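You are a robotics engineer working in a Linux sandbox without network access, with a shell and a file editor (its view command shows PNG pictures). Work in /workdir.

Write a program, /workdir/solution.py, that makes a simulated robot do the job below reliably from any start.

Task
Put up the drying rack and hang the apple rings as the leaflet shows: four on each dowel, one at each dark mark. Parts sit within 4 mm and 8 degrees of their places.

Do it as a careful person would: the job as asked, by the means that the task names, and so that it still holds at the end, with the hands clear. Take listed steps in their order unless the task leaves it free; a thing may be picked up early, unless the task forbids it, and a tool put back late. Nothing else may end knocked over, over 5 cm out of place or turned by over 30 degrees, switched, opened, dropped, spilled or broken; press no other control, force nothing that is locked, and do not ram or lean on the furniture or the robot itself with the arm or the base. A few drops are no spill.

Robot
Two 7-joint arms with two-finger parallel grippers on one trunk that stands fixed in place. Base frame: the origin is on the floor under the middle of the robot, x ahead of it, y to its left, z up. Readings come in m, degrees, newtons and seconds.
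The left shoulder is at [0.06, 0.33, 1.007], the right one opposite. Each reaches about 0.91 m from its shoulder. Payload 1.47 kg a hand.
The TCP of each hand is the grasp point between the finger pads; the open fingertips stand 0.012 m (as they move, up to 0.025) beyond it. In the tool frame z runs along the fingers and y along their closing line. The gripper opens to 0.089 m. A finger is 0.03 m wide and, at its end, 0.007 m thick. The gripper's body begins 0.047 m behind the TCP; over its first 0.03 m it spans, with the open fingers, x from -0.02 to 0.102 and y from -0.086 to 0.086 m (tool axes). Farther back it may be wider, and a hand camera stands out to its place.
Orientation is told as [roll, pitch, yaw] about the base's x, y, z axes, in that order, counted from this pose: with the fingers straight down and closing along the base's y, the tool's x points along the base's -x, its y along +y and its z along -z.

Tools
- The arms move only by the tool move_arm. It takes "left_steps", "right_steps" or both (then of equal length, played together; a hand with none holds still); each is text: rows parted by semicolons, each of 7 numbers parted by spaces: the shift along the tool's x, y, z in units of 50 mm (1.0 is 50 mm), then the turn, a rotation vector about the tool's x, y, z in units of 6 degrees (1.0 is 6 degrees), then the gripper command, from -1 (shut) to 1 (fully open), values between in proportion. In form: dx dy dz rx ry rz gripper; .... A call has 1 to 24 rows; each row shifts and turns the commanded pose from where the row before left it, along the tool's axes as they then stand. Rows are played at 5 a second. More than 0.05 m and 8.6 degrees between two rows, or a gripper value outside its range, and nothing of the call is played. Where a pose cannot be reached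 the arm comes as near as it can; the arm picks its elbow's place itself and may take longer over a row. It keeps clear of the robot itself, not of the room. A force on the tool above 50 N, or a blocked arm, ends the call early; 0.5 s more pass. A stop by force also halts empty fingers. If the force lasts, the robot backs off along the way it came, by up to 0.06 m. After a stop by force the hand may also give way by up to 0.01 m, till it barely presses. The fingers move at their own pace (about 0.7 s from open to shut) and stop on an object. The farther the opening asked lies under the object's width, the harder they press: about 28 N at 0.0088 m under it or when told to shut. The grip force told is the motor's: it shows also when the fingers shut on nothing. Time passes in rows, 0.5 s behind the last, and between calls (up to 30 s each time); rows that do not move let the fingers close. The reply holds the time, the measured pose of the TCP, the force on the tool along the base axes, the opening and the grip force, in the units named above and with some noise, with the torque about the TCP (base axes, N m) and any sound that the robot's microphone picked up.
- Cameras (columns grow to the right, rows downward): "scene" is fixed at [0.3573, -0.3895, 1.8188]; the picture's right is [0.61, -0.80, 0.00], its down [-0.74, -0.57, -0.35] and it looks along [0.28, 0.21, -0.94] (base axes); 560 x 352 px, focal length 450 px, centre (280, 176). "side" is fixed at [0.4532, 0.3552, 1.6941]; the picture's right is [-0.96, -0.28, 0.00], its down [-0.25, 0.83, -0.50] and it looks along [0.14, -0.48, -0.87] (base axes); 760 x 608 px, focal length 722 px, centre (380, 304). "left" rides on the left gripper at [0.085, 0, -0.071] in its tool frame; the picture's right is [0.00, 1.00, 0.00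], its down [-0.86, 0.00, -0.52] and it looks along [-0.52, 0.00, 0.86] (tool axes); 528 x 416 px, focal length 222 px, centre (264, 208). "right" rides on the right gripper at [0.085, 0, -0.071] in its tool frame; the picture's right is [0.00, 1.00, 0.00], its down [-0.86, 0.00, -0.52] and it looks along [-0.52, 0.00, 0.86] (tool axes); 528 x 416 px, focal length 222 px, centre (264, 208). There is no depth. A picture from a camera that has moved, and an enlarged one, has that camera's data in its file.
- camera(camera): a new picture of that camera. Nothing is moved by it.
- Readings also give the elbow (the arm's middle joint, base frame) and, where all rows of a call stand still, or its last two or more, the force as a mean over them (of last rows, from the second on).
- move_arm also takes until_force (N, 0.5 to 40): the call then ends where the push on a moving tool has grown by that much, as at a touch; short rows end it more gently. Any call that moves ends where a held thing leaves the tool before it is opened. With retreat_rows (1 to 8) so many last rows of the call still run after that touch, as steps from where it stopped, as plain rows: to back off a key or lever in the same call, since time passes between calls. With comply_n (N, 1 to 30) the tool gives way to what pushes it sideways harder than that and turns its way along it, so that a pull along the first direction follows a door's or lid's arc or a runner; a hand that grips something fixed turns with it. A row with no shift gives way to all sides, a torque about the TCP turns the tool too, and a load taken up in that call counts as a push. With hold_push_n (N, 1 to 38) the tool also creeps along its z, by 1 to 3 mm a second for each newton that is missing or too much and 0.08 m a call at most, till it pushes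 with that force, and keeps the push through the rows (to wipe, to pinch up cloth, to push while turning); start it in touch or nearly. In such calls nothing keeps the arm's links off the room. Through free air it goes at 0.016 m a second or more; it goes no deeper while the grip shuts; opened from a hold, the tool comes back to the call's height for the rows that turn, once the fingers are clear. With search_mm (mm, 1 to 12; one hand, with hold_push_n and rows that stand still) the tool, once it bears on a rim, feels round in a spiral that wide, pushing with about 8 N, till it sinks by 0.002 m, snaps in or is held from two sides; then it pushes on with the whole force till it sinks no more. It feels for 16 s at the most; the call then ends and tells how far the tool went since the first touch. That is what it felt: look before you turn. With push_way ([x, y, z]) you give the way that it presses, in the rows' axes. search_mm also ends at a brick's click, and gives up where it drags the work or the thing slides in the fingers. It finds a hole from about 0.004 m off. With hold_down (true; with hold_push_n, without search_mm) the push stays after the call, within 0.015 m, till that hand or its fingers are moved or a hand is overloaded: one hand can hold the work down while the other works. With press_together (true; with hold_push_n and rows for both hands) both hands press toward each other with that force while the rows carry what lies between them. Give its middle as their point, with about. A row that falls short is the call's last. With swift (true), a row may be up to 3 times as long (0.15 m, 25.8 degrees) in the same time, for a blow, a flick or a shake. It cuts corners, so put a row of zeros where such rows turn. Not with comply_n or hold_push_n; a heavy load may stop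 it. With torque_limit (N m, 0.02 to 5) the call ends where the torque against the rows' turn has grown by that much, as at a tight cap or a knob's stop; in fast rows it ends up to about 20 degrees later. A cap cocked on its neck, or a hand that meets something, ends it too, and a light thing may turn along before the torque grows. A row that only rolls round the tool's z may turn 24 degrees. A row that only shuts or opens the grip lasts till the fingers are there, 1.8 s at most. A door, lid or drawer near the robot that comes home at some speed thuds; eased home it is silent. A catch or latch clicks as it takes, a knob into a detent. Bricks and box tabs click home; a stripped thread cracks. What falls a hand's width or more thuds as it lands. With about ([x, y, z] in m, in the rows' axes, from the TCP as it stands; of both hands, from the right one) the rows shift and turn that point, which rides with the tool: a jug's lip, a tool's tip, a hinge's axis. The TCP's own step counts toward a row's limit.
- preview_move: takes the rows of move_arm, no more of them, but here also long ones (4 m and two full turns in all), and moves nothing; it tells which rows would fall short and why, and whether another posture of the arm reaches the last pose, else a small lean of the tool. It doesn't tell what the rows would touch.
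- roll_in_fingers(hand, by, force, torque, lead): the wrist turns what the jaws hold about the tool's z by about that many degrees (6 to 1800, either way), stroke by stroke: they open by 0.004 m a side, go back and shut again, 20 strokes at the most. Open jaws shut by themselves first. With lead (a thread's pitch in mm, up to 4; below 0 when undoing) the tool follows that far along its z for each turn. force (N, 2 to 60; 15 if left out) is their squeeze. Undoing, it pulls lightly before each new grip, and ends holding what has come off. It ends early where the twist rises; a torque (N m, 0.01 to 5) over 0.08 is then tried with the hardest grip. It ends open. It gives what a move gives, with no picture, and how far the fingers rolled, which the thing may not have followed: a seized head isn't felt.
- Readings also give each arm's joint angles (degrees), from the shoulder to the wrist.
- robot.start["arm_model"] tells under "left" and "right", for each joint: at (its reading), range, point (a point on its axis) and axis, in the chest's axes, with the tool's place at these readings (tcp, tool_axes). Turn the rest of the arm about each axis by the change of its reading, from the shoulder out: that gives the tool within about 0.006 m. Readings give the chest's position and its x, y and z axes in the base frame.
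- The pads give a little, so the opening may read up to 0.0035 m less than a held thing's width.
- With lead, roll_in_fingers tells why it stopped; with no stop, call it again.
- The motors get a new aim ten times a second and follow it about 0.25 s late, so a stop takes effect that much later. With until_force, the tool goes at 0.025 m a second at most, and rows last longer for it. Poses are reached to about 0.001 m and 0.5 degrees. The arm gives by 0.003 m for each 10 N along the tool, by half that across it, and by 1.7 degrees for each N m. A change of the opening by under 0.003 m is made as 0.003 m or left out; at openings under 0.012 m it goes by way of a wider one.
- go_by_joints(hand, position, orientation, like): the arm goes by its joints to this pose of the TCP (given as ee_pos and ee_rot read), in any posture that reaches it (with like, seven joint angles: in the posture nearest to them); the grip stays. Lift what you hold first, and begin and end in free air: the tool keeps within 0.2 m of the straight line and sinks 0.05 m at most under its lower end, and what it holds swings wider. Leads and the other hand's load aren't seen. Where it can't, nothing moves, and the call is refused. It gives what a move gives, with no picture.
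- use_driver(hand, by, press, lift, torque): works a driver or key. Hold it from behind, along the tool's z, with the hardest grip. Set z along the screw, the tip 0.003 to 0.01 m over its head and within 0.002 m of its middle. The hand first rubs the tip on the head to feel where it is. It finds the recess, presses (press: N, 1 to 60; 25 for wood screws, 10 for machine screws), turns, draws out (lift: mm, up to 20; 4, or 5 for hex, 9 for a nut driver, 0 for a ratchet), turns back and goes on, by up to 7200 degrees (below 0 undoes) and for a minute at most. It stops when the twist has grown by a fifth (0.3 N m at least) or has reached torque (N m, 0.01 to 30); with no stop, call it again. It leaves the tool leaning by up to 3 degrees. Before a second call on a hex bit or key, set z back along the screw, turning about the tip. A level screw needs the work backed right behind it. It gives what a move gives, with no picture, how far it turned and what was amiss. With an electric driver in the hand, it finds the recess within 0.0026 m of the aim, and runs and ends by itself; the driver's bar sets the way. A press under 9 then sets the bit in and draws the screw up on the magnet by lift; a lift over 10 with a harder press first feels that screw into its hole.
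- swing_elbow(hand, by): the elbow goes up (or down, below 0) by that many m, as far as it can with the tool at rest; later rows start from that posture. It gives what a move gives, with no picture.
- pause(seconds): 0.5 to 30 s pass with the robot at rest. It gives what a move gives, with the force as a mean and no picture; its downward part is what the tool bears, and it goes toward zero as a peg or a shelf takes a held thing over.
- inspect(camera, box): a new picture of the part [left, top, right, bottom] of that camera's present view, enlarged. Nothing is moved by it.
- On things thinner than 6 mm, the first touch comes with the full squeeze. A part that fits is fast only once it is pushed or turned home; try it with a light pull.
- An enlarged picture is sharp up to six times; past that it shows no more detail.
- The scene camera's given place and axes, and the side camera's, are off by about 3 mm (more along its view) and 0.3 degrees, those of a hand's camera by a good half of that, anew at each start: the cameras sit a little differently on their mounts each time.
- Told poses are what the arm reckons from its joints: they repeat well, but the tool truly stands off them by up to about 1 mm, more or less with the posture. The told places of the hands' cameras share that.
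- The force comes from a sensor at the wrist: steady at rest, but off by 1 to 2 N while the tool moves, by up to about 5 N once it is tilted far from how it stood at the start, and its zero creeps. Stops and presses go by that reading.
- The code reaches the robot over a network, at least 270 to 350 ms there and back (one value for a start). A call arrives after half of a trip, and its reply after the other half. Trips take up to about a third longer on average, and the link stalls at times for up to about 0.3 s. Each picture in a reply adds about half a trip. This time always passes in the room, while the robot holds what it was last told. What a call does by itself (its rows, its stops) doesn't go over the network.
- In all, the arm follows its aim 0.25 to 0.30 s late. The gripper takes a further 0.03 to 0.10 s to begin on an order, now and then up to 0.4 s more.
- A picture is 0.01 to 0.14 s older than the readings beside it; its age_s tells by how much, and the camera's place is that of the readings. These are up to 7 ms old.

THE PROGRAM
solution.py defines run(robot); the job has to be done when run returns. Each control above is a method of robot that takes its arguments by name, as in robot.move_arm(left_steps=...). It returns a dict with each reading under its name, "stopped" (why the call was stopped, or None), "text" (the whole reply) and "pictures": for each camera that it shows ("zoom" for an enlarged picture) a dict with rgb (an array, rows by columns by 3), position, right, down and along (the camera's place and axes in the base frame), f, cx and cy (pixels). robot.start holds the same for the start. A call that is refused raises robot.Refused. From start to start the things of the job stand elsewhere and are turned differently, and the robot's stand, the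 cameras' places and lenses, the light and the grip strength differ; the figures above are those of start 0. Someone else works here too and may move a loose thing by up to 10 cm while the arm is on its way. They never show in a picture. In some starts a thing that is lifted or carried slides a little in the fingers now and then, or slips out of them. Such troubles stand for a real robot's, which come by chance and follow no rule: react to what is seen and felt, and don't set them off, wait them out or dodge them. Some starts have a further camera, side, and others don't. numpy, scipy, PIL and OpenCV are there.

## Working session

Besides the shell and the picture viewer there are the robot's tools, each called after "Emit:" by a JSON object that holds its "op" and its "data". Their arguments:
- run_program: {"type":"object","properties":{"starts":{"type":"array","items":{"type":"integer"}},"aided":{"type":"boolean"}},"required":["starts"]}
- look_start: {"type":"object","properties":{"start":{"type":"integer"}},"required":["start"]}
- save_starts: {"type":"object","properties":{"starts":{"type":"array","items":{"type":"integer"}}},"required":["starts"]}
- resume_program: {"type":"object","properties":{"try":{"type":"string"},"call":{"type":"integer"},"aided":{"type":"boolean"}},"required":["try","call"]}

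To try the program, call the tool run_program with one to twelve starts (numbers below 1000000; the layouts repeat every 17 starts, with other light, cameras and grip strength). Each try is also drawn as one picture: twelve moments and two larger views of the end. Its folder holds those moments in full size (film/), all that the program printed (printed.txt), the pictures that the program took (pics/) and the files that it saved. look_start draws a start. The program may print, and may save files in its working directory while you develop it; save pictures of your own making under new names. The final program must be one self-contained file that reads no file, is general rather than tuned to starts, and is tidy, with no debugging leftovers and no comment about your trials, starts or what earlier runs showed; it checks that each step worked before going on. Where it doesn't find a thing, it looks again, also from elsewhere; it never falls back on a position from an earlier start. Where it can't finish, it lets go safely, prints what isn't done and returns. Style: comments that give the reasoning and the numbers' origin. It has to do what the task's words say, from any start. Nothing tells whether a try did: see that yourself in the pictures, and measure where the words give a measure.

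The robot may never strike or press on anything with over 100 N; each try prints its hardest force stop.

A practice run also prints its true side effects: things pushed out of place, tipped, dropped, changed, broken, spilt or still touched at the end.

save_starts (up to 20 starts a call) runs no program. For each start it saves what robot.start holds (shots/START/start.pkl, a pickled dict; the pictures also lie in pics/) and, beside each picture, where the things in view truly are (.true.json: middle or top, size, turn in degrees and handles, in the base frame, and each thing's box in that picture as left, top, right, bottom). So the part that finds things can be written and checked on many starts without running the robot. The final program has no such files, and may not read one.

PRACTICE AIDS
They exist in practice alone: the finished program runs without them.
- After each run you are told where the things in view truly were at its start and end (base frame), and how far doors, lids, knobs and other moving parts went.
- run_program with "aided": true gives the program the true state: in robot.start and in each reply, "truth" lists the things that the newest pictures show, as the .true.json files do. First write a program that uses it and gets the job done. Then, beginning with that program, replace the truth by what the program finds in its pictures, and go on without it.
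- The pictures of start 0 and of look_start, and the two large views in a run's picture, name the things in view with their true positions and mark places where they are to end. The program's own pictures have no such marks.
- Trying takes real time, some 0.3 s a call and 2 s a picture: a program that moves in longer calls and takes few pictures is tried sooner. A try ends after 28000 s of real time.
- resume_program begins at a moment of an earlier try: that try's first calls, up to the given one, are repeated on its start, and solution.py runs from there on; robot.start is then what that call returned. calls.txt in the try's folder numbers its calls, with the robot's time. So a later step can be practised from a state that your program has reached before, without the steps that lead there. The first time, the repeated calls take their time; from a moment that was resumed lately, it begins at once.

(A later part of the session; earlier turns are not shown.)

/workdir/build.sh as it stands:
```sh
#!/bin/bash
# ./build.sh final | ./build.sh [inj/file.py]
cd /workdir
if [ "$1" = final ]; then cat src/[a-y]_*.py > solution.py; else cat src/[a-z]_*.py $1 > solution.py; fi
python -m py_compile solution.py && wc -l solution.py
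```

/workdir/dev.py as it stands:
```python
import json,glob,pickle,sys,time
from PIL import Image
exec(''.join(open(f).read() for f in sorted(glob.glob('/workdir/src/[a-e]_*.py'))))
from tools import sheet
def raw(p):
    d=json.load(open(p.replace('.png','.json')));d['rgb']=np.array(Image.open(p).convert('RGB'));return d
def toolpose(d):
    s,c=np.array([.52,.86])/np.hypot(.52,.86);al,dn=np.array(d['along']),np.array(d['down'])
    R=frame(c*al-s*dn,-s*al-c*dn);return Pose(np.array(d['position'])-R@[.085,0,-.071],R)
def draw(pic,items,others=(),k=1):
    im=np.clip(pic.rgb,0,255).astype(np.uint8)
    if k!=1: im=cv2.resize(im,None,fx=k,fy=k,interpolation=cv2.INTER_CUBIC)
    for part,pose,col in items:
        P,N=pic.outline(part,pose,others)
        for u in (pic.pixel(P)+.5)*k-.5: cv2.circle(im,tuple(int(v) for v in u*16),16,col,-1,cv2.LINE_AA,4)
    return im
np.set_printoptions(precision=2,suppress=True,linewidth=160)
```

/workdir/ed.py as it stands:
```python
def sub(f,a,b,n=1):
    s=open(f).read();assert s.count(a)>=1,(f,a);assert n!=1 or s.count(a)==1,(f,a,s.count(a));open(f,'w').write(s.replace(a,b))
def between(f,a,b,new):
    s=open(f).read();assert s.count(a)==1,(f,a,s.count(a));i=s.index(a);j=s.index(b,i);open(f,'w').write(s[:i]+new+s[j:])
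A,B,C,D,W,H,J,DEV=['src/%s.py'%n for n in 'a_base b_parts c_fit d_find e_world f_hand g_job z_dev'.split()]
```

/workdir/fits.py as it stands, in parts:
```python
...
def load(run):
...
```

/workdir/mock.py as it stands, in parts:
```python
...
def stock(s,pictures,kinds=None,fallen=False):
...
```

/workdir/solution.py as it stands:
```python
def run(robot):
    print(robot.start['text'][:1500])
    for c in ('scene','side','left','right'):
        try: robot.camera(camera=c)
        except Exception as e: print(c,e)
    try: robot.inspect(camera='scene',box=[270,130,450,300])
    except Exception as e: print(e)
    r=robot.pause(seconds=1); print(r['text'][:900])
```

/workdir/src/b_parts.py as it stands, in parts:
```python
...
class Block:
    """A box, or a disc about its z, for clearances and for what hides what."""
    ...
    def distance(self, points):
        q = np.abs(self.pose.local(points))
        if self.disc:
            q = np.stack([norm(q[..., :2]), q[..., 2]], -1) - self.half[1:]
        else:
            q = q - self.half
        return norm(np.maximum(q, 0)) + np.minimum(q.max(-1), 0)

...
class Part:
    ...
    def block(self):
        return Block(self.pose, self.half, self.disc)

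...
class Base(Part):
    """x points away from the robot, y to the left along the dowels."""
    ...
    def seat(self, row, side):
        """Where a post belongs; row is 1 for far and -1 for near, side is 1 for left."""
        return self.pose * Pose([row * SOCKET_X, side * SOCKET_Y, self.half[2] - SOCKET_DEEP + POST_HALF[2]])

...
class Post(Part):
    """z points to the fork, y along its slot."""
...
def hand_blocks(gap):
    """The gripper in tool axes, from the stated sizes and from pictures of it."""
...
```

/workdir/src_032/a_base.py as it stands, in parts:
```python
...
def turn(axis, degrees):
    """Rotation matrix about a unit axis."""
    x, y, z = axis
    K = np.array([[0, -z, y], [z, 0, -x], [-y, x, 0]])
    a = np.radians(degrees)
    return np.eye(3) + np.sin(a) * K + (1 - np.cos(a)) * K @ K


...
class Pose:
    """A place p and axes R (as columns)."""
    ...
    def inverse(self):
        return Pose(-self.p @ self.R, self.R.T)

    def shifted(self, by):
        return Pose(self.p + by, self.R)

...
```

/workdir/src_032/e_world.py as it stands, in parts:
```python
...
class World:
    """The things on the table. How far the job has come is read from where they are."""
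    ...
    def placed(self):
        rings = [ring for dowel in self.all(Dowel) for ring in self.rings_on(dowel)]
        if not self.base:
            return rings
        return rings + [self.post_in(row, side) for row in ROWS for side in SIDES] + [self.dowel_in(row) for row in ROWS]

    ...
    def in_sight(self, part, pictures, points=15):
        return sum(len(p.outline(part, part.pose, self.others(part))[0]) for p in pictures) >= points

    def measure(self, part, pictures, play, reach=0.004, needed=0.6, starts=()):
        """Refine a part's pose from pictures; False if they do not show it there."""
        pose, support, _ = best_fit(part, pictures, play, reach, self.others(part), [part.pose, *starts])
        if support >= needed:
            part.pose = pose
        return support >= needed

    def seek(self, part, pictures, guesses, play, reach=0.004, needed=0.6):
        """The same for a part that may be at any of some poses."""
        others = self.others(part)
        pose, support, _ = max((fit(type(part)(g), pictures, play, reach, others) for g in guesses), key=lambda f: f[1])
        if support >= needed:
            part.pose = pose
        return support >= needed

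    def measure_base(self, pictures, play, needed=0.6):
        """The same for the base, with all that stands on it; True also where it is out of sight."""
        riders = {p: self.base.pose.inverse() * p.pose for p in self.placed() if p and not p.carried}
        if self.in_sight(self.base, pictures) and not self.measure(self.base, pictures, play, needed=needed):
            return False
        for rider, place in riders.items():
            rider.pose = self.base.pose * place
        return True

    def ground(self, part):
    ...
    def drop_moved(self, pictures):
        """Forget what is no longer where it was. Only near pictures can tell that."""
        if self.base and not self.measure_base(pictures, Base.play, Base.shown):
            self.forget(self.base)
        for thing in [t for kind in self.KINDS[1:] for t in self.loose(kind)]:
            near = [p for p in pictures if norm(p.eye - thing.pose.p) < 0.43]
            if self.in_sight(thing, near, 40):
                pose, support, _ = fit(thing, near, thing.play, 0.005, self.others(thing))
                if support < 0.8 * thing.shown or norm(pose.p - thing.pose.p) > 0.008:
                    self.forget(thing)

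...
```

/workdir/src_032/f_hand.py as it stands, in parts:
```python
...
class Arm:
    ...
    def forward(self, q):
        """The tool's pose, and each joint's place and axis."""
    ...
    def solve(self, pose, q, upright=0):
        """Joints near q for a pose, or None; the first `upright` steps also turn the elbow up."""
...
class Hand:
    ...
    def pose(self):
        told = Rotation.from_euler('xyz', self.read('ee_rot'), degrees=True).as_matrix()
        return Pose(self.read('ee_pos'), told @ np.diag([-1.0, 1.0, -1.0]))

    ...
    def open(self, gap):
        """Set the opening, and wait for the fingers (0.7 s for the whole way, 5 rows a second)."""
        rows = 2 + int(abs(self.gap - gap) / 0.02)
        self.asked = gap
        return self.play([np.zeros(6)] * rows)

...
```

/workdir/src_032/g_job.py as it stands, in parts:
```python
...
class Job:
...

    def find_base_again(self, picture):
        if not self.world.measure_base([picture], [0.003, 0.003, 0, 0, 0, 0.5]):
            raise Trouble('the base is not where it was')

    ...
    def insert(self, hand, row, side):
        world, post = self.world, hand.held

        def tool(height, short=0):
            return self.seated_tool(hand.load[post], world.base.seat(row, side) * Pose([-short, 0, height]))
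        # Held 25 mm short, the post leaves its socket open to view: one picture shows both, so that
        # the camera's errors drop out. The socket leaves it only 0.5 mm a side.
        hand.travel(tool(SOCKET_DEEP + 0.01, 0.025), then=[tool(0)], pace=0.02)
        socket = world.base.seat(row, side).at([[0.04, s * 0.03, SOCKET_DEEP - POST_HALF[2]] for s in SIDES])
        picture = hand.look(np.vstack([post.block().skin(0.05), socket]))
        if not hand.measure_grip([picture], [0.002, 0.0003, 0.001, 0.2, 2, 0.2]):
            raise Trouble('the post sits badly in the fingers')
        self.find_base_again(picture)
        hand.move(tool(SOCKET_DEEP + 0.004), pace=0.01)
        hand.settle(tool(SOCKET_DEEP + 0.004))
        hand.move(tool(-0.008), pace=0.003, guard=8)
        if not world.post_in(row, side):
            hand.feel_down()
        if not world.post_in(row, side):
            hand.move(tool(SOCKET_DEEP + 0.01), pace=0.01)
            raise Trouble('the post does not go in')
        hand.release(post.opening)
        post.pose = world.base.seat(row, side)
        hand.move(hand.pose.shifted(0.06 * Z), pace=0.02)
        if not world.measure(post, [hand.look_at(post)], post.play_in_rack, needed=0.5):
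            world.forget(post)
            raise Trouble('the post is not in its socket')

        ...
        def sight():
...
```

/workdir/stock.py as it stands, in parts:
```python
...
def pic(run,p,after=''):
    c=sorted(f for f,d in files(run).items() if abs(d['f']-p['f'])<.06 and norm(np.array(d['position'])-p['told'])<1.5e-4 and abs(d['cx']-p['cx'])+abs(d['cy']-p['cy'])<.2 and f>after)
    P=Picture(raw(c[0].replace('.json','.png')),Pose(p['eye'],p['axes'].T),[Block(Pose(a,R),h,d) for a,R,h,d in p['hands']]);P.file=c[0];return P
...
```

```bash
cd /workdir && ./build.sh && cat fits.py && cat > u2.py <<'E'
from stock import *
run='032_start102'
L=pickle.load(open('runs/%s/fits.pkl'%run,'rb'))
B=Pose([0.724,-0.151,0.76],turn(Z,-0.6))
after=''
for l in L:
    if 14<=l['n']<=42:
        for p in l['pics'][:1]:
            P=pic(run,p)
            others=[Block(Pose(a,R),h,d) for a,R,h,d in l['others'] if not np.allclose(h,BASE_HALF)]
            fs=[fit(Base(B.shifted([0,y,0])),[P],[0.003,0.003,0,0,0,1],0.003,others) for y in (0,-0.003,-0.006,-0.009)]
            f=max(fs,key=lambda f:f[1])
            print(l['n'],l['who'],p['hand'],os.path.basename(P.file),'%.2f'%f[1],f[2],(f[0].p*1e3).round(1),['%.2f'%g[1] for g in fs])
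E
python u2.py
```

```text
2341 solution.py
from dev import *
import os
def load(run):
    L=pickle.load(open('runs/%s/fits.pkl'%run,'rb'));J={}
    for f in glob.glob('runs/%s/pics/*.json'%run):
        if f.endswith('true.json'): continue
        d=json.load(open(f));J[f]=d
    for e in L:
        for p in e['pics']:
            c=[f for f,d in J.items() if abs(d['f']-p['f'])<.06 and norm(np.array(d['position'])-p['told'])<2e-4 and ('cx' not in p or abs(d['cx']-p['cx'])+abs(d['cy']-p['cy'])<.2)]
            p['file']=sorted(c)[0].replace('.json','.png') if c else None
    return L
def pictures(e):
    out=[]
    for p in e['pics']:
        r=raw(p['file']);out.append(Picture(r,Pose(p['eye'],p['axes'].T),[Block(Pose(a,R),h,d) for a,R,h,d in p['hands']]))
    return out
def part(e): return globals()[e['kind']](Pose(*e['before']))
def others(e): return [Block(Pose(a,R),h,d) for a,R,h,d in e['others']]
def show(e,pose=None):
    P=part(e);return [draw(p,[(P,P.pose,(0,0,255)),(P,pose or Pose(*e['after']),(255,0,0))],others(e)) for p in pictures(e)]
if __name__=='__main__':
    ims=[];cache={}
    for a in sys.argv[1:]:
        run,ns=a.split(':');L=cache.setdefault(run,load(run))
        for n in ns.split(','): ims+=show(L[int(n)])
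    sheet(ims,min(3,len(ims)),'pics/f.png',1 if len(ims)<3 else .85)
14 insert right 132_zoom.json 0.88 44 [ 720.2 -150.9  760. ] ['0.88', '0.88', '0.41', '0.37']
15 find_base_again right 132_zoom.json 0.91 40 [ 720.1 -150.9  760. ] ['0.91', '0.91', '0.40', '0.35']
16 insert right 144_zoom.json 0.62 34 [ 720.1 -154.   760. ] ['0.58', '0.60', '0.62', '0.39']
17 look_closely right 150_zoom.json 0.44 56 [ 722.1 -152.   760. ] ['0.44', '0.38', '0.40', '0.34']
18 measure_dowel right 167_zoom.json 0.95 45 [ 716.8 -152.4  760. ] ['0.95', '0.41', '0.27', '0.12']
19 look_closely left 172_zoom.json 0.00 0 [ 724. -151.  760.] ['0.00', '0.00', '0.00', '0.00']
20 sight left 186_zoom.json 0.26 28 [ 718.9 -155.8  760. ] ['0.23', '0.23', '0.26', '0.20']
21 tip left 186_zoom.json 0.19 65 [ 718.8 -150.4  760. ] ['0.19', '0.18', '0.19', '0.19']
22 look_at_hung_ring left 196_zoom.json 0.92 73 [ 720.1 -160.   760. ] ['0.67', '0.92', '0.92', '0.92']
23 measure_dowel right 197_zoom.json 0.76 54 [ 718.6 -161.9  760. ] ['0.56', '0.57', '0.76', '0.76']
24 look_closely left 204_zoom.json 0.00 0 [ 724. -151.  760.] ['0.00', '0.00', '0.00', '0.00']
25 sight left 215_zoom.json 0.21 50 [ 720.  -153.7  760. ] ['0.21', '0.21', '0.21', '0.21']
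26 tip left 215_zoom.json 0.18 75 [ 720.2 -162.2  760. ] ['0.15', '0.14', '0.14', '0.18']
27 look_at_hung_ring left 227_zoom.json 0.86 99 [ 720.5 -160.   760. ] ['0.68', '0.86', '0.86', '0.86']
28 measure_dowel right 228_zoom.json 0.77 55 [ 718.3 -162.1  760. ] ['0.56', '0.56', '0.77', '0.77']
29 look_closely left 234_zoom.json 0.00 0 [ 724. -151.  760.] ['0.00', '0.00', '0.00', '0.00']
30 sight left 245_zoom.json 0.28 25 [ 719.8 -152.9  760. ] ['0.28', '0.27', '0.27', '0.28']
31 tip left 245_zoom.json 0.18 60 [ 719.9 -153.2  760. ] ['0.18', '0.18', '0.17', '0.17']
32 look_at_hung_ring left 255_zoom.json 0.77 88 [ 720.4 -160.1  760. ] ['0.60', '0.77', '0.77', '0.77']
33 measure_dowel right 256_zoom.json 0.77 55 [ 718.7 -162.2  760. ] ['0.58', '0.53', '0.77', '0.77']
34 look_closely left 263_zoom.json 0.00 0 [ 724. -151.  760.] ['0.00', '0.00', '0.00', '0.00']
35 sight left 274_zoom.json 0.39 43 [ 719.9 -149.   760. ] ['0.38', '0.38', '0.39', '0.35']
36 tip left 274_zoom.json 0.26 69 [ 720.1 -149.3  760. ] ['0.26', '0.26', '0.26', '0.23']
37 look_at_hung_ring left 281_zoom.json 0.76 40 [ 720.2 -161.2  760. ] ['0.76', '0.76', '0.76', '0.76']
38 measure_dowel right 282_zoom.json 0.76 55 [ 718.7 -162.   760. ] ['0.56', '0.57', '0.76', '0.76']
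39 find_base_again left 286_zoom.json 0.87 110 [ 719.6 -159.5  760. ] ['0.20', '0.27', '0.51', '0.87']
40 measure_dowel right 287_zoom.json 0.82 52 [ 718.8 -162.3  760. ] ['0.55', '0.65', '0.82', '0.82']
41 drop_moved left 295_left.json 0.49 144 [ 723.  -159.9  760. ] ['0.31', '0.30', '0.49', '0.49']
42 drop_moved left 306_left.json 0.58 168 [ 725.5 -159.2  760. ] ['0.40', '0.44', '0.58', '0.58']
```

```bash
cd /workdir && awk '$2>=272 && $2<=306' runs/032_start102/calls.txt | cut -c1-200; ls runs/032_start102/pics | sed -n '/^18[0-9]\|^19[0-9]/p'; python fits.py 032_start102:20,21,22,25,26,27
```

```text
148 272.8 s move_arm
149 275.4 s move_arm
150 278.2 s go_by_joints
151 280.1 s go_by_joints
152 281.7 s go_by_joints
153 283.0 s go_by_joints
154 285.9 s move_arm
155 286.3 s inspect
156 288.8 s move_arm
157 289.9 s move_arm
158 291.1 s move_arm
159 295.8 s move_arm
160 296.9 s move_arm
161 298.5 s move_arm
162 300.1 s move_arm
163 302.2 s move_arm
164 302.5 s inspect
165 303.2 s inspect
166 305.1 s move_arm
186_zoom.json
186_zoom.png
196_zoom.json
196_zoom.png
197_zoom.json
197_zoom.png
```

View /workdir/pics/f.png

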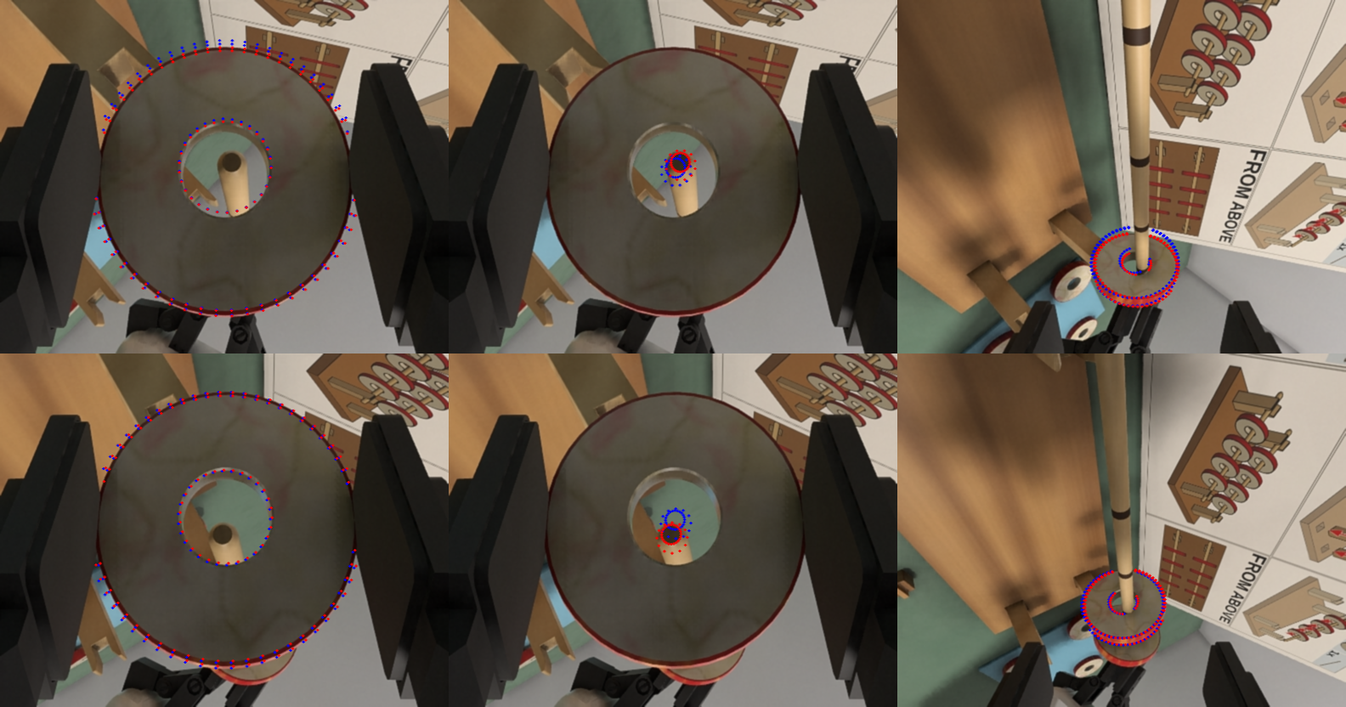

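```bash
cd /workdir && cat > solution.py <<'E'
def run(robot):
    print(robot.start['text'][:800])
    for c in ('scene','left','right'):
        try: robot.camera(camera=c)
        except Exception as e: print(c,e)
    try: robot.inspect(camera='scene',box=[210,110,390,250])
    except Exception as e: print(e)
E
```

```text
(no output)
```

Emit:
{"op": "resume_program", "data": {"try": "032_start102", "call": 160}}

```text
start 102: the program ran to its end; ended at 300 s after 4 calls; force stops 0; side effects: ar ring4 is still touched; ar dowel2 is still touched; picture: runs/034_start102/film.png
truly, at the start (base frame, m): drying rack base middle [0.724, -0.151, 0.76], turned -91.0 degrees; forked post middle [0.556, 0.164, 0.793], turned -115.0 degrees; forked post middle [0.563, 0.091, 0.793], turned -80.0 degrees; forked post middle [0.573, -0.338, 0.793], turned -98.0 degrees; forked post middle [0.554, -0.383, 0.793], turned -68.0 degrees; wooden dowel middle [0.564, -0.121, 0.768], turned -87.0 degrees; apple ring middle [0.646, 0.199, 0.76], turned -86.0 degrees; apple ring middle [0.643, 0.067, 0.76], turned -61.0 degrees; apple ring middle [0.814, 0.162, 0.758], turned -103.0 degrees; apple ring middle [0.756, 0.072, 0.76], turned -90.0 degrees; wooden dowel middle [0.608, -0.119, 0.768], turned -87.0 degrees; apple ring middle [0.644, -0.404, 0.76], turned -86.0 degrees; apple ring middle [0.627, -0.545, 0.759], turned 53.0 degrees; apple ring middle [0.75, -0.375, 0.76], turned 108.0 degrees; apple ring middle [0.731, -0.515, 0.76], turned 143.0 degrees; dowel rest middle [0.586, -0.12, 0.759], turned -87.0 degrees
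truly, at the end (base frame, m): drying rack base middle [0.721, -0.16, 0.76], turned -90.0 degrees; forked post middle [0.683, -0.055, 0.798], turned -90.0 degrees; forked post middle [0.759, -0.054, 0.798], turned -90.0 degrees; forked post middle [0.683, -0.265, 0.798], turned -91.0 degrees; forked post middle [0.76, -0.265, 0.799], turned -90.0 degrees; wooden dowel middle [0.564, -0.121, 0.768], turned -87.0 degrees; apple ring middle [0.646, 0.199, 0.76], turned -86.0 degrees; apple ring middle [0.643, 0.067, 0.76], turned -61.0 degrees; apple ring middle [0.814, 0.162, 0.758], turned -103.0 degrees; apple ring middle [0.76, -0.234, 0.874], turned 1.0 degrees; wooden dowel middle [0.76, -0.166, 0.874], turned -90.0 degrees; apple ring middle [0.644, -0.404, 0.76], turned -86.0 degrees; apple ring middle [0.627, -0.545, 0.759], turned 53.0 degrees; apple ring middle [0.75, -0.375, 0.76], turned 108.0 degrees; apple ring middle [0.731, -0.515, 0.76], turned 143.0 degrees; drying rack leaflet middle [0.939, -0.15, 0.883], turned -90.0 degrees
truly, parts that move: white tart box lid flap turns from 90 (shut) to 0 (open) degrees: 0 at the start, 0 to 0 on the way, 0 at the end
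time: 296.9
left_ee_pos: [0.7516, -0.2093, 0.8818]
left_ee_rot: [48.3, -17.6, -110.4]
left_ft_force: [2.1, 1.6, -0.3]
left_torque: [-0.17, 0.21, -0.31]
left_finger_gap: 0.0551
left_grasp_force: 3.7
left_joint angles: [39.4, 71.4, -3.3, 43.2, -1.1, 14.9, 118.3]
left_elbow: [0.289, 0.145, 1.0508]
right_ee_pos: [0.7459, -0.2896, 0.8791]
right_ee_rot: [71.2, 6.5, -71.2]
right_ft_force: [0.1, -0.4, 0.5]
right_torque: [-0.01, 0.1, 0.06]
right_finger_gap: 0.0081
right_grasp_force: 27.9
right_joint angles: [-7.5, 46.6, -1.7, 109.4, -37.3, -51.8, -67.0]
right_elbow: [0.307, -0.364, 1.1701]
left joints allow a turn about the tool's z of: [320.0, -70.0]
chest position: [0.0002, 0.0001, 1.0071]
chest axes: [[1.0, 0.0, 0.0], [0.0, 1.0, 0.0], [0.0, 0.0, 1.0]]
```

```bash
cd /workdir && ./build.sh && ls runs/034_start102/pics | tail -8; cat > u3.py <<'E'
from stock import *
import solution
run='032_start102'
st=pickle.load(open('shots/0/start.pkl','rb'))
A=Arm(st,'left');q=np.array([39.4, 71.4, -3.3, 43.2, -1.1, 14.9, 118.3])
T,J,ax=A.forward(q);print(T.p,J.round(3))
B=Base(Pose([0.724,-0.151,0.76],turn(Z,-0.6)))
skin=np.vstack([b.skin(0.004) for b in hand_blocks(0.055)])
T=Pose([0.7516,-0.2093,0.8818],Rotation.from_euler('xyz',[48.3,-17.6,-110.4],degrees=True).as_matrix()@np.diag([-1.,1,-1]))
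for dy in np.arange(0,0.22,0.02):
    P=T.shifted(dy*Y);q=A.solve(P,q);_,J,ax=A.forward(q)
    out=[]
    for row in ROWS:
        b=Post(B.seat(row,1)).block();d=b.distance(P.at(skin));i=d.argmin()
        out+=['%.1f'%(d[i]*1e3),(skin[i]*1e3).round(),'%.0f'%(1e3*b.distance(J[4]))]
    print('%.2f'%dy,*out,J[4].round(3),J[6].round(3))
E
python u3.py
```

```text
2341 solution.py
194_scene.json
194_scene.png
195_left.json
195_left.png
196_right.json
196_right.png
197_zoom.json
197_zoom.pngTraceback (most recent call last):
  File "/workdir/u3.py", line 5, in <module>
    A=Arm(st,'left');q=np.array([39.4, 71.4, -3.3, 43.2, -1.1, 14.9, 118.3])
      ^^^
NameError: name 'Arm' is not defined
```

```bash
cd /workdir && cat dev.py | head -20; sed -i 's/^import solution/from solution import Arm/' u3.py && python u3.py
```

```text
import json,glob,pickle,sys,time
from PIL import Image
exec(''.join(open(f).read() for f in sorted(glob.glob('/workdir/src/[a-e]_*.py'))))
from tools import sheet
def raw(p):
    d=json.load(open(p.replace('.png','.json')));d['rgb']=np.array(Image.open(p).convert('RGB'));return d
def toolpose(d):
    s,c=np.array([.52,.86])/np.hypot(.52,.86);al,dn=np.array(d['along']),np.array(d['down'])
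    R=frame(c*al-s*dn,-s*al-c*dn);return Pose(np.array(d['position'])-R@[.085,0,-.071],R)
def draw(pic,items,others=(),k=1):
    im=np.clip(pic.rgb,0,255).astype(np.uint8)
    if k!=1: im=cv2.resize(im,None,fx=k,fy=k,interpolation=cv2.INTER_CUBIC)
    for part,pose,col in items:
        P,N=pic.outline(part,pose,others)
        for u in (pic.pixel(P)+.5)*k-.5: cv2.circle(im,tuple(int(v) for v in u*16),16,col,-1,cv2.LINE_AA,4)
    return im
np.set_printoptions(precision=2,suppress=True,linewidth=160)
[ 0.75 -0.21  0.88] [[ 0.06  0.33  1.01]
 [ 0.06  0.33  1.01]
 [ 0.28  0.15  1.1 ]
 [ 0.29  0.14  1.05]
 [ 0.56 -0.07  0.98]
 [ 0.56 -0.07  0.98]
 [ 0.66 -0.14  0.98]]
0.00 59.7 [102. -14. -72.] 238 61.6 [110. -14. -86.] 182 [ 0.56 -0.07  0.98] [ 0.66 -0.14  0.98]
0.02 49.7 [ 96. -14. -62.] 239 58.0 [104. -14. -76.] 182 [ 0.56 -0.05  0.98] [ 0.66 -0.12  0.98]
0.04 45.4 [ 96. -14. -62.] 240 56.4 [ 96. -14. -62.] 183 [ 0.56 -0.03  0.98] [ 0.66 -0.1   0.98]
0.06 45.5 [ 96. -14. -62.] 243 56.3 [ 96. -14. -62.] 186 [ 0.56 -0.01  0.98] [ 0.66 -0.08  0.98]
0.08 50.3 [ 96. -14. -62.] 247 40.8 [ 25. -50. -47.] 190 [0.56 0.01 0.98] [ 0.66 -0.06  0.98]
0.10 46.4 [ 15. -27.   2.] 251 24.5 [ 14. -73. -45.] 196 [0.55 0.03 0.98] [ 0.66 -0.04  0.98]
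0.12 28.6 [ 15. -27.  14.] 258 9.5 [ 14. -73. -38.] 203 [0.55 0.04 0.98] [ 0.66 -0.02  0.98]
0.14 10.7 [ 15. -27.  22.] 265 8.8 [ 14. -73. -38.] 212 [0.55 0.06 0.98] [ 0.66 -0.    0.98]
0.16 4.3 [ 15. -27.  22.] 273 14.4 [ -2. -73. -38.] 222 [0.55 0.08 0.98] [0.66 0.02 0.98]
0.18 9.5 [  8. -27.  22.] 282 18.4 [-14. -52. -14.] 232 [0.55 0.1  0.98] [0.66 0.04 0.98]
0.20 18.3 [-11. -27.  22.] 292 28.9 [-14. -52. -14.] 244 [0.55 0.12 0.98] [0.66 0.06 0.98]
```

View /workdir/runs/034_start102/pics/197_zoom.png

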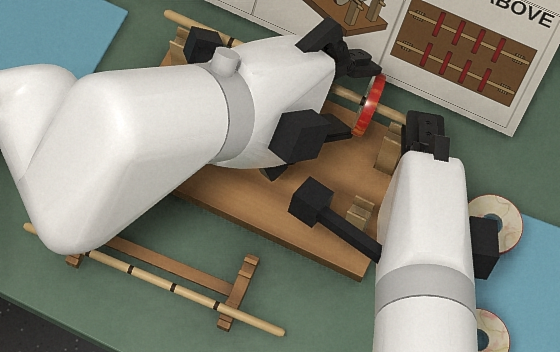

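```bash
cd /workdir && cat > solution.py <<'E'
def run(robot):
    print(robot.start['text'][:400])
    robot.camera(camera='scene')
    robot.inspect(camera='scene',box=[210,80,390,220])
E
```

```text
(no output)
```

Emit:
{"op": "resume_program", "data": {"try": "032_start102", "call": 158}}

```text
start 102: the program ran to its end; ended at 292 s after 2 calls; force stops 0; side effects: ar ring4 is still touched; ar dowel2 is still touched; picture: runs/035_start102/film.png
truly, at the start (base frame, m): drying rack base middle [0.724, -0.151, 0.76], turned -91.0 degrees; forked post middle [0.556, 0.164, 0.793], turned -115.0 degrees; forked post middle [0.563, 0.091, 0.793], turned -80.0 degrees; forked post middle [0.573, -0.338, 0.793], turned -98.0 degrees; forked post middle [0.554, -0.383, 0.793], turned -68.0 degrees; wooden dowel middle [0.564, -0.121, 0.768], turned -87.0 degrees; apple ring middle [0.646, 0.199, 0.76], turned -86.0 degrees; apple ring middle [0.643, 0.067, 0.76], turned -61.0 degrees; apple ring middle [0.814, 0.162, 0.758], turned -103.0 degrees; apple ring middle [0.756, 0.072, 0.76], turned -90.0 degrees; wooden dowel middle [0.608, -0.119, 0.768], turned -87.0 degrees; apple ring middle [0.644, -0.404, 0.76], turned -86.0 degrees; apple ring middle [0.627, -0.545, 0.759], turned 53.0 degrees; apple ring middle [0.75, -0.375, 0.76], turned 108.0 degrees; apple ring middle [0.731, -0.515, 0.76], turned 143.0 degrees; dowel rest middle [0.586, -0.12, 0.759], turned -87.0 degrees
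truly, at the end (base frame, m): drying rack base middle [0.72, -0.15, 0.76], turned -89.0 degrees; forked post middle [0.681, -0.046, 0.798], turned -89.0 degrees; forked post middle [0.757, -0.044, 0.798], turned -89.0 degrees; forked post middle [0.684, -0.256, 0.798], turned -90.0 degrees; forked post middle [0.761, -0.254, 0.798], turned -89.0 degrees; wooden dowel middle [0.564, -0.121, 0.768], turned -87.0 degrees; apple ring middle [0.646, 0.199, 0.76], turned -86.0 degrees; apple ring middle [0.643, 0.067, 0.76], turned -61.0 degrees; apple ring middle [0.814, 0.162, 0.758], turned -103.0 degrees; apple ring middle [0.761, -0.023, 0.873], turned 2.0 degrees; wooden dowel middle [0.76, -0.166, 0.874], turned -90.0 degrees; apple ring middle [0.644, -0.404, 0.76], turned -86.0 degrees; apple ring middle [0.627, -0.545, 0.759], turned 53.0 degrees; apple ring middle [0.75, -0.375, 0.76], turned 108.0 degrees; apple ring middle [0.731, -0.515, 0.76], turned 143.0 degrees; small blue board middle [0.711, 0.116, 0.753], turned -90.0 degrees
truly, parts that move: white tart box lid flap turns from 90 (shut) to 0 (open) degrees: 0 at the start, 0 to 0 on the way, 0 at the end
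time: 291.1
left_ee_pos: [0.7528, 0.0014, 0.8813]
left_ee_rot: [48.2, -17.9, -110.2]
left_ft_force: [2.1, 1.6, -0.3]
left_torque: [-0.16, 0.21, -0.31]
left_finger_gap: 0.0551
left_grasp_force: 3.7
left_joint angles: [7.5, 46.1, 21.1, 93.4, -2.5, -6.4, 96.1]
left_elbow: [0.3, 0.279, 1.1748]
right_ee_pos: [0.7459, -0.2896, 0.8791]
right_ee_rot: [71.2, 6.5, -71.2]
right_ft_force: [0.1, -0.2, 0.4]
rig
```

```bash
cd /workdir && ./build.sh && cat src/c_fit.py && grep -n "RAISED\|CRUISE" src/*.py && cat mockall.sh && grep -n "FALL" mock.py
```

```text
2341 solution.py
# ---------------------------------------------------------------- pictures and outline fits

def told_camera(raw):
    return Pose(raw['position'], frame(raw['along'], np.array(raw['right'])))


class Picture:
    """A picture with its camera, and the blocks that were in the way when it was taken."""

    def __init__(self, raw, camera, hands=()):
        self.rgb = cv2.GaussianBlur(raw['rgb'].astype(np.float32), (0, 0), 0.8)
        self.eye, self.axes = camera.p, camera.R.T
        self.f = raw['f']
        self.centre = np.array([raw['cx'], raw['cy']]) - 0.5
        self.size = np.array(self.rgb.shape[1::-1])
        self.hands = [b for b in hands if b.distance(self.eye) > 0.005]       # without the camera itself
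        self.slopes = [cv2.Sobel(self.rgb, cv2.CV_32F, *d, scale=1 / 8) for d in ((1, 0), (0, 1))]

    def depth(self, points):
        return (points - self.eye) @ self.axes[2]

    def pixel(self, points):
        d = (points - self.eye) @ self.axes.T
        return self.centre + self.f * d[..., :2] / np.maximum(d[..., 2:], 1e-4)

    def shows(self, points, border=2):
        uv = self.pixel(points)
        return np.all((uv > border) & (uv < self.size - 1 - border), -1)

    def sample(self, image, uv):
        uv = uv.astype(np.float32)
        return cv2.remap(image, uv[..., 0], uv[..., 1], cv2.INTER_LINEAR, borderMode=cv2.BORDER_REPLICATE)

    def outline(self, part, pose, others):
        """The part's visible edge points, and the normals of those edges in the picture."""
        points, ways = part.edges(pose.local(self.eye))
        points, ways = pose.at(points), ways @ pose.R.T
        along = self.pixel(points + 1e-4 * ways) - self.pixel(points)
        # An edge that points nearly at the camera is short in the picture: thin its points out.
        extent = norm(along) * np.maximum(self.depth(points), 1e-4) / (1e-4 * self.f)
        keep = self.shows(points) & (np.diff(np.floor(np.cumsum(np.minimum(2.5 * extent, 1))), prepend=0) > 0)
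        for block in [*self.hands, *others]:
            keep &= ~block.hides(self.eye, points, 0.0005)
        return points[keep], unit(along[keep] @ [[0, 1], [-1, 0]])

    def edges_across(self, uv, normals, reach):
        """Offsets (pixels) and strengths (0 to 1) of the picture's edges along each normal."""
        steps = np.arange(-reach - 1, reach + 2)
        where = uv[:, None] + steps[:, None] * normals[:, None]
        gx, gy = (self.sample(s, where) for s in self.slopes)
        nx, ny = normals.T[:, :, None, None]
        # Contrast relative to the brightness, so that a part in the hand's shadow counts the same.
        level = norm(self.sample(self.rgb, where)).mean(1, keepdims=True) + 50
        across = norm(gx * nx + gy * ny) / level
        lengthwise = norm(gy * nx - gx * ny) / level
        a, b, c = across[:, :-2], across[:, 1:-1], across[:, 2:]
        offsets = steps[1:-1] + np.clip(0.5 * (a - c) / np.minimum(a - 2 * b + c, -1e-9), -0.5, 0.5)
        clean = np.maximum(b - lengthwise[:, 1:-1], 0) ** 2
        return offsets, np.where((b > a) & (b >= c), clean / (clean + 0.025 ** 2), 0)


def fit(part, pictures, play, reach, others=(), start=None):
    """Move a part until its outline lies on the pictures' edges.

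    `play` is how far it may be from its present pose: three lengths and three angles in its own
    axes, 0 where it cannot move. Edges are sought within `reach`. Each outline point is drawn to
    the edges near it, and "near" shrinks step by step, so clutter and shadows drop out.
    Returns the pose, the share of the outline that found an edge, and the number of points seen.
    """
    play = np.r_[play[:3], np.radians(play[3:])]
    pose = start or part.pose
    support = count = 0
    for radius in (reach, reach / 2, reach / 4):
        rows = []
        for picture in pictures:
            points, normals = picture.outline(part, pose, others)
            if not len(points):
                continue
            uv, scale = picture.pixel(points), picture.depth(points) / picture.f
            # How far each point moves along its normal, in m, as the part shifts and turns.
            ray = (uv - picture.centre) / picture.f
            pull = np.column_stack([normals, -np.sum(normals * ray, 1)]) @ picture.axes @ pose.R
            slope = np.hstack([pull, np.cross(pose.local(points), pull)])
            window = int(np.clip(1.5 * radius / scale.min(), 3, 40))
            offsets, strengths = picture.edges_across(uv, normals, window)
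            rows.append((slope * play, offsets * scale[:, None], strengths, scale[:, None]))
        count = sum(len(r[0]) for r in rows)
        if count < 8:
            return pose, 0, count
        drift = part.pose.inverse() * pose
        drift = np.r_[drift.p, np.radians(turn_of(drift.R))] / np.maximum(play, 1e-9) * (play > 0)
        step = np.zeros(6)
        for blur in radius * 0.7 ** np.arange(1, 7):
            A, b, support = np.eye(6), -drift, 0
            for slope, offsets, strengths, scale in rows:
                miss = offsets - (slope @ step)[:, None]
                near = strengths * np.exp(-0.5 * (miss / np.maximum(blur, 0.8 * scale)) ** 2)
                # Neighbouring points share their errors: all of them together count as about 30
                # readings that are each good to 0.3 mm or half a pixel.
                weight = near / (near.sum(1, keepdims=True) + 0.15) * min(1, 30 / count)
                weight /= 0.0003 ** 2 + (0.5 * scale) ** 2
                A = A + (slope.T * weight.sum(1)) @ slope
                b = b + slope.T @ (weight * offsets).sum(1)
                support += (strengths * (np.abs(miss) < np.maximum(part.blur, scale))).max(1).sum() / count
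            step = np.linalg.solve(A, b)
        step *= play
        pose = pose * Pose(step[:3], turn_by(np.degrees(step[3:])))
    return pose, support, count


def best_fit(part, pictures, play, reach, others, starts):
    """The best of the fits from several first guesses."""
    return max((fit(part, pictures, play, reach, others, s) for s in starts), key=lambda found: found[1])


src/f_hand.py:92:    CRUISE = 0.875                              # the hung rings reach up to 0.858
src/f_hand.py:288:        rise = max(0, self.CRUISE - lowest) + more
src/f_hand.py:322:                and heights.min() > max(0.008, min(heights[0], heights[-1], self.CRUISE - TABLE) - 0.012)
src/g_job.py:19:    RAISED = SLOT_DEEP - DOWEL_R + RING_R + 0.004       # above its bed, a ring passes the post by 4 mm
src/g_job.py:141:            elif not part and hand.pose.p[2] < Hand.CRUISE + 0.03:
src/g_job.py:431:                *(self.holding_at(holder, grip, row, height) for height in (self.RAISED, 0))]
src/g_job.py:439:        station, laid = (self.holding_at(holder, holder.load[dowel], row, height) for height in (self.RAISED, 0))
src/g_job.py:479:            holder.move(tool(self.RAISED), pace=0.008)
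src/g_job.py:524:        holder.move(holder.pose.shifted(self.RAISED * Z), pace=0.006)
#!/bin/bash
cd /workdir; (timeout 550 python -u ${M:-mock.py} 0 1 2 3 4 5 6 7 8 > pics/m_a.txt 2>&1 & timeout 550 python -u ${M:-mock.py} 9 10 11 12 13 14 15 16 > pics/m_b.txt 2>&1; wait); cat pics/m_a.txt pics/m_b.txt | cut -c1-200 | grep -v "^  " | grep .
54:    if os.environ.get('FALL'):
55:        g=np.random.default_rng(_T['job'].robot.k+100*int(os.environ['FALL']))
98:        print(k,'cpu %.0f sim %.0f calls %d'%(time.time()-t,robot.st['time'],robot.calls),'swingfail',L.count('swing failed'),'rise',sorted(int(l.split()[-1]) for l in L.split('\n') if 'rise' in l and not l.endswith(' 0')),'noway',sum('low_way' in l and 'None' in l for l in L.split('\n')),'MOCK',L.count('MOCK'),'elb',[int(max(abs(robot.arm[n].forward(q)[1][3][1]) for q in robot.rng[n][4:])*1000) for n in robot.arm],'fetch',L.count('> fetch'),'highx',*[l.split()[-1] for l in L.split('\n') if 'HIGHX' in l],msg,*[l[6:] for l in L.split('\n') if 'TROUBLE' in l or ('not done' in l and not os.environ.get('FALL'))][:3])
```

```bash
cd /workdir && cat > e2.py <<'E'
from ed import *
sub(W,'''    def measure_base(self, pictures, play, needed=0.6):
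        """The same for the base, with all that stands on it; True also where it is out of sight."""
        riders = {p: self.base.pose.inverse() * p.pose for p in self.placed() if p and not p.carried}
        if self.in_sight(self.base, pictures) and not self.measure(self.base, pictures, play, needed=needed):
            return False
        for rider, place in riders.items():
            rider.pose = self.base.pose * place
        return True
''','''    def measure_base(self, pictures, play, slide, needed=0.6):
        """The same for the base, with all that stands on it; True also where it is out of sight.
        Half of its edges still fit when it has slid along them, so after a poor fit such slides are tried."""
        base = self.base
        riders = {p: base.pose.inverse() * p.pose for p in self.placed() if p and not p.carried}
        if self.in_sight(base, pictures) and not self.measure(base, pictures, play, needed=0.72):
            slid = [base.pose * Pose(by * way) for way in (X, -X, Y, -Y) for by in np.arange(0.006, slide, 0.006)]
            if not self.seek(base, pictures, [base.pose, *slid], play, needed=needed):
                return False
        for rider, place in riders.items():
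            rider.pose = base.pose * place
        return True
''')
sub(W,"self.measure_base(pictures, Base.play, Base.shown)","self.measure_base(pictures, Base.play, 0.1, Base.shown)")
sub(J,'''    def find_base_again(self, picture):
        if not self.world.measure_base([picture], [0.003, 0.003, 0, 0, 0, 0.5]):''','''    def find_base_again(self, picture, slide=0):
        if not self.world.measure_base([picture], [0.003, 0.003, 0, 0, 0, 0.5], slide):''')
sub(J,'''                self.find_base_again(picture)
                return picture''','''                self.find_base_again(picture, 0.02)
                return picture''')
sub(J,"RING_R + 0.004       # above its bed, a ring passes the post by 4 mm","RING_R + 0.007       # above its bed, ring and fingers pass the posts by 7 mm")
E
python e2.py && ./build.sh && grep -n "measure_base\|find_base_again" mock.py inj/*.py *.py | grep -v "^solution\|^e[0-9]" ; cat runs/032_*/log.txt | grep "m Base" | awk '{print $3, int($7*20)/20}' | sort | uniq -c
cat > u4.py <<'E'
from stock import *
run='032_start102'
L=pickle.load(open('runs/%s/fits.pkl'%run,'rb'))
l=L[39];P=pic(run,l['pics'][0]);w=World();w.things=[Base(Pose(*l['before']))]
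w.others=lambda part:[Block(Pose(a,R),h,d) for a,R,h,d in l['others']]
t=time.time();print(w.measure_base([P],[0.003,0.003,0,0,0,0.5],0.02),w.base.pose.p*1e3,time.time()-t)
for run,n in (('032_start102',2),('032_start106',3),('032_start106',13)):
  for off in ([0,0,0],[0,.015,0],[0,-.06,0],[.02,0,0],[-.05,0,0],[.03,.03,0],[.01,.01,0]):
    w,P,T=stock(run,n);b=w.base.pose;R=[p for p in w.placed() if p and not p.carried]
    for p in R+[w.base]: p.pose=p.pose.shifted(b.R@off)
    t=time.time();ok=w.measure_base(P,Base.play,0.1,Base.shown);print(run,n,off,ok,(w.base.pose.p-b.p)*1e3,'%.1f s'%(time.time()-t))
E
python u4.py
```

```text
2345 solution.py
t2.py:7:        if e['who']=='find_base_again' and len(ok)<200:
      1 drop_moved 0.6
      3 drop_moved 0.7
      4 drop_moved 0.75
      4 drop_moved 0.8
      7 drop_moved 0.85
      2 drop_moved 0.9
      2 find_base_again 0.6
      3 find_base_again 0.65
      4 find_base_again 0.7
     24 find_base_again 0.75
     74 find_base_again 0.8
     20 find_base_again 0.85
     28 find_base_again 0.9
     16 find_base_again 0.95
True [ 719.56 -159.48  760.  ] 0.15281963348388672
032_start102 2 [0, 0, 0] True [0.02 0.06 0.  ] 0.1 s
032_start102 2 [0, 0.015, 0] True [-0.02 -0.02  0.  ] 3.5 s
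032_start102 2 [0, -0.06, 0] True [-0.05  0.17  0.  ] 3.4 s
032_start102 2 [0.02, 0, 0] True [-0.07  0.14  0.  ] 3.4 s
032_start102 2 [-0.05, 0, 0] True [-0.04  0.14  0.  ] 3.6 s
032_start102 2 [0.03, 0.03, 0] False [29.95 30.05  0.  ] 3.5 s
032_start102 2 [0.01, 0.01, 0] True [-0.01 11.17  0.  ] 3.3 s
032_start106 3 [0, 0, 0] True [ 0.14 -0.07  0.  ] 0.1 s
032_start106 3 [0, 0.015, 0] True [ 0.   -0.02  0.  ] 3.1 s
032_start106 3 [0, -0.06, 0] True [-0.07 -0.11  0.  ] 3.0 s
032_start106 3 [0.02, 0, 0] True [0.05 0.03 0.  ] 3.0 s
032_start106 3 [-0.05, 0, 0] True [0.16 0.05 0.  ] 2.9 s
032_start106 3 [0.03, 0.03, 0] False [29.17 30.81  0.  ] 2.9 s
032_start106 3 [0.01, 0.01, 0] True [-0.26 12.98  0.  ] 2.9 s
032_start106 13 [0, 0, 0] True [-0.01 -0.22  0.  ] 11.2 s
032_start106 13 [0, 0.015, 0] True [-0.06 -0.11  0.  ] 11.7 s
032_start106 13 [0, -0.06, 0] True [ 0.03 -0.39  0.  ] 12.4 s
032_start106 13 [0.02, 0, 0] True [-0.06 -0.14  0.  ] 11.7 s
032_start106 13 [-0.05, 0, 0] False [-49.98  -1.5    0.  ] 11.0 s
032_start106 13 [0.03, 0.03, 0] False [29.09 30.89  0.  ] 11.6 s
032_start106 13 [0.01, 0.01, 0] False [ 9.7 10.3  0. ] 12.6 s
```

```bash
cd /workdir && cat mock.py
```

```text
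import sys,pickle,json,glob,time,traceback,os
exec(''.join(open(f).read() for f in sorted(glob.glob('/workdir/src/[a-z]_*.py')) if 'inject' not in f))
NOISE=float(os.environ.get('NOISE',0));rng=np.random.default_rng(int(os.environ.get('SEED',0)))
class Fake:
    class Refused(Exception): pass
    def __init__(s,k):
        s.start=pickle.load(open('shots/%d/start.pkl'%k,'rb'));s.st={k:v for k,v in s.start.items() if k not in('pictures','arm_model')}
        s.arm={n:Arm(s.start,n) for n in('left','right')};s.q={n:np.array(s.start[n+'_joint angles']) for n in s.arm};s.rng={n:[] for n in s.arm};s.calls=0
        s.pose={n:s.arm[n].forward(s.q[n])[0] for n in s.arm};s.width={};s.k=k
    def reply(s,stopped=None):
        s.calls+=1;s.st['time']+=.9
        for n in s.arm:
            P=s.pose[n];s.st[n+'_ee_pos']=P.p.tolist();s.st[n+'_ee_rot']=Rotation.from_matrix(P.R@np.diag([-1.,1,-1])).as_euler('xyz',degrees=True).tolist()
            s.st[n+'_joint angles']=s.q[n].tolist();s.st[n+'_elbow']=s.arm[n].forward(s.q[n])[1][3].tolist();s.rng[n].append(s.q[n])
        return dict(s.st,text='',stopped=stopped)
    def move_arm(s,left_steps=None,right_steps=None,**k):
        for n,t in(('left',left_steps),('right',right_steps)):
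            if t:
                rows=[[float(v) for v in r.split()] for r in t.split(';')];assert len(rows)<=24
                for r in rows:
                    assert norm(np.array(r[:3]))<=1 and norm(np.array(r[3:6]))*6<=8.6,r
                    s.pose[n]=s.pose[n]*Pose(np.array(r[:3])*.05,turn_by(np.array(r[3:6])*6));q=s.arm[n].solve(s.pose[n],s.q[n]);s.st['time']+=.2
                    if q is None: _say('MOCK: out of reach',n,s.pose[n].p,s.q[n].round())
                    else: s.q[n]=q
                    h=_T['job'].hand_on(1 if n=='left' else -1)
                    if k.get('until_force') and type(h.held) in (Post,Ring):
                        P=s.pose[n]*h.load[h.held];z=P.p[2]-np.abs(P.R[2])@h.held.half
                        if z<(.7555 if norm(s.pose[n].p-h.world.middle)<.17 else .751): return s.reply('the force on the tool changed by as much as was asked')
                s.st[n+'_finger_gap']=max((r[6]+1)*.0444,s.width.get(n,0));s.st[n+'_grasp_force']=5
        return s.reply()
    def swing_elbow(s,hand,by):
        A=s.arm[hand];q=s.q[hand]
        for i in range(200):
            t,p,a=A.forward(q);J=np.vstack([np.cross(a,t.p-p).T,a.T]);n=np.linalg.svd(J)[2][-1]
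            c=[A.solve(s.pose[hand],q+d*n) for d in(2,-2)];c=[x for x in c if x is not None]
            b=max(c,key=lambda x:A.forward(x)[1][3][2])
            if A.forward(b)[1][3][2]<=p[3][2]+1e-5:break
            q=b
        s.q[hand]=q;_say('swung',q.round());return s.reply()
    def go_by_joints(s,hand,position,orientation,like):
        s.q[hand]=np.array(like);s.pose[hand]=s.arm[hand].forward(s.q[hand])[0];s.st['time']+=3;return s.reply()
Hand.look=lambda s,p=None:None
Hand.calibrate=lambda s:True
World.in_sight=lambda *a:True
Job.sight_tip=lambda *a:True
def jiggle(part,play):
    d=rng.normal(size=6)*np.array(play)*.3*NOISE;part.pose=part.pose*Pose(d[:3],turn_by(d[3:]));return True
World.measure=lambda s,part,pics,play,*a,**k:jiggle(part,np.minimum(play,[.002]*3+[4]*3)*(.2 if type(part) in(Base,Dowel) else 1))
World.seek=lambda s,part,pics,g,play,*a,**k:jiggle(part,np.minimum(play,[.002]*3+[4]*3))
def stock(s,pictures,kinds=None,fallen=False):
    if s.things: return
    w=pickle.load(open('pics/world%d.pkl'%_T['job'].robot.k,'rb'))
    s.things=[globals()[n](Pose(p,R)) for n,p,R in w['things']];s.rest=[Block(Pose(p,R),h) for p,R,h in w['rest']];s.tall,s.table=w['tall'],w['table'];s.middle=s.base.pose.p
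    if os.environ.get('FALL'):
        g=np.random.default_rng(_T['job'].robot.k+100*int(os.environ['FALL']))
        for side in SIDES:
            p=sorted(s.all(Post),key=lambda p:-side*p.pose.p[1])[g.integers(2)];p0=p.pose.p
            for _ in range(200):
                a=g.uniform(-180,180);R=turn(Z,a)@turn(Y,90)@turn(Z,90*g.integers(2));p.pose=Pose(np.r_[p0[:2]+g.normal(size=2)*.015+.05*R[:2,2],.759],R);P=p.block().skin(.005)
                if P[:,0].min()>.495 and min(b.distance(P).min() for b in s.others(p)+s.rest+[m.block() for m in s.all(Mat)])>.003: break
            else: p.pose=Pose(p0)
            _say('FELL',side,_mm(p.pose.p),round(a))
        _T['job'].work_on_row=lambda *a:setattr(_T['job'],'checked',True)
World.search=stock;World.drop_moved=World.search_rack=lambda *a:None
_g0,_r0=Hand.grasp,Hand.release
def g(s,part,width=None):
    s.robot.width[s.name]=(width or part.width)-(.002 if type(part) is Ring else 0);return _g0(s,part,width)
def r(s,gap):
    s.robot.width[s.name]=0;return _r0(s,gap)
Hand.grasp,Hand.release=g,r
_lw=Hand.go_low
def lw(s,goal,then,pace):
    z=max(s.pose.p[2],goal.p[2]);n=len(s.robot.rng[s.name]);w=_lw(s,goal,then,pace)
    if type(s.held) is Post and w:
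        F=np.array([(s.arm.forward(q)[0]*s.load[s.held]).p for q in s.robot.rng[s.name][n:]]);hi=F[F[:,2]>.793+.02]
        if len(hi) and s.pose.p[0]>.66: _say('   HIGHX %d'%(1e3*hi[:,0].min()))
    if s.load: _say('   low_way',type(s.held).__name__,None if not w else 'rise %d'%max(0,1e3*(max(s.arm.forward(q)[0].p[2] for q in s.robot.rng[s.name][n:])-z)))
    return w
Hand.go_low=lw
_ch=Hand.choose
def ch(s,options,gap,load=None):
    t=time.time();o=_ch(s,options,gap,load);who=sys._getframe(1).f_code.co_name
    if who=='onward': return o
    if who=='threading' and sys._getframe(2).f_code.co_name=='onward': return o
    if o:
        a,b=s.room(o[1],gap,o.part,load);_say('   choose cost %.1f room %.1f height %.1f cpu %.1f'%(o[0],a.min()*1e3,b.min()*1e3,time.time()-t),who)
    else: _say('   choose NONE',who,'cpu %.1f'%(time.time()-t))
    return o
Hand.choose=ch
def main():
    import io,contextlib
    for k in map(int,sys.argv[1:]):
        robot=Fake(k);buf=io.StringIO();t=time.time();msg='ok';_T['once']=set()
        with contextlib.redirect_stdout(buf):
            try: _run(robot)
            except Exception: msg=traceback.format_exc()[-900:]
        L=buf.getvalue();open('pics/mock%d.txt'%k,'w').write(L)
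        print(k,'cpu %.0f sim %.0f calls %d'%(time.time()-t,robot.st['time'],robot.calls),'swingfail',L.count('swing failed'),'rise',sorted(int(l.split()[-1]) for l in L.split('\n') if 'rise' in l and not l.endswith(' 0')),'noway',sum('low_way' in l and 'None' in l for l in L.split('\n')),'MOCK',L.count('MOCK'),'elb',[int(max(abs(robot.arm[n].forward(q)[1][3][1]) for q in robot.rng[n][4:])*1000) for n in robot.arm],'fetch',L.count('> fetch'),'highx',*[l.split()[-1] for l in L.split('\n') if 'HIGHX' in l],msg,*[l[6:] for l in L.split('\n') if 'TROUBLE' in l or ('not done' in l and not os.environ.get('FALL'))][:3])
if __name__=='__main__': main()
```

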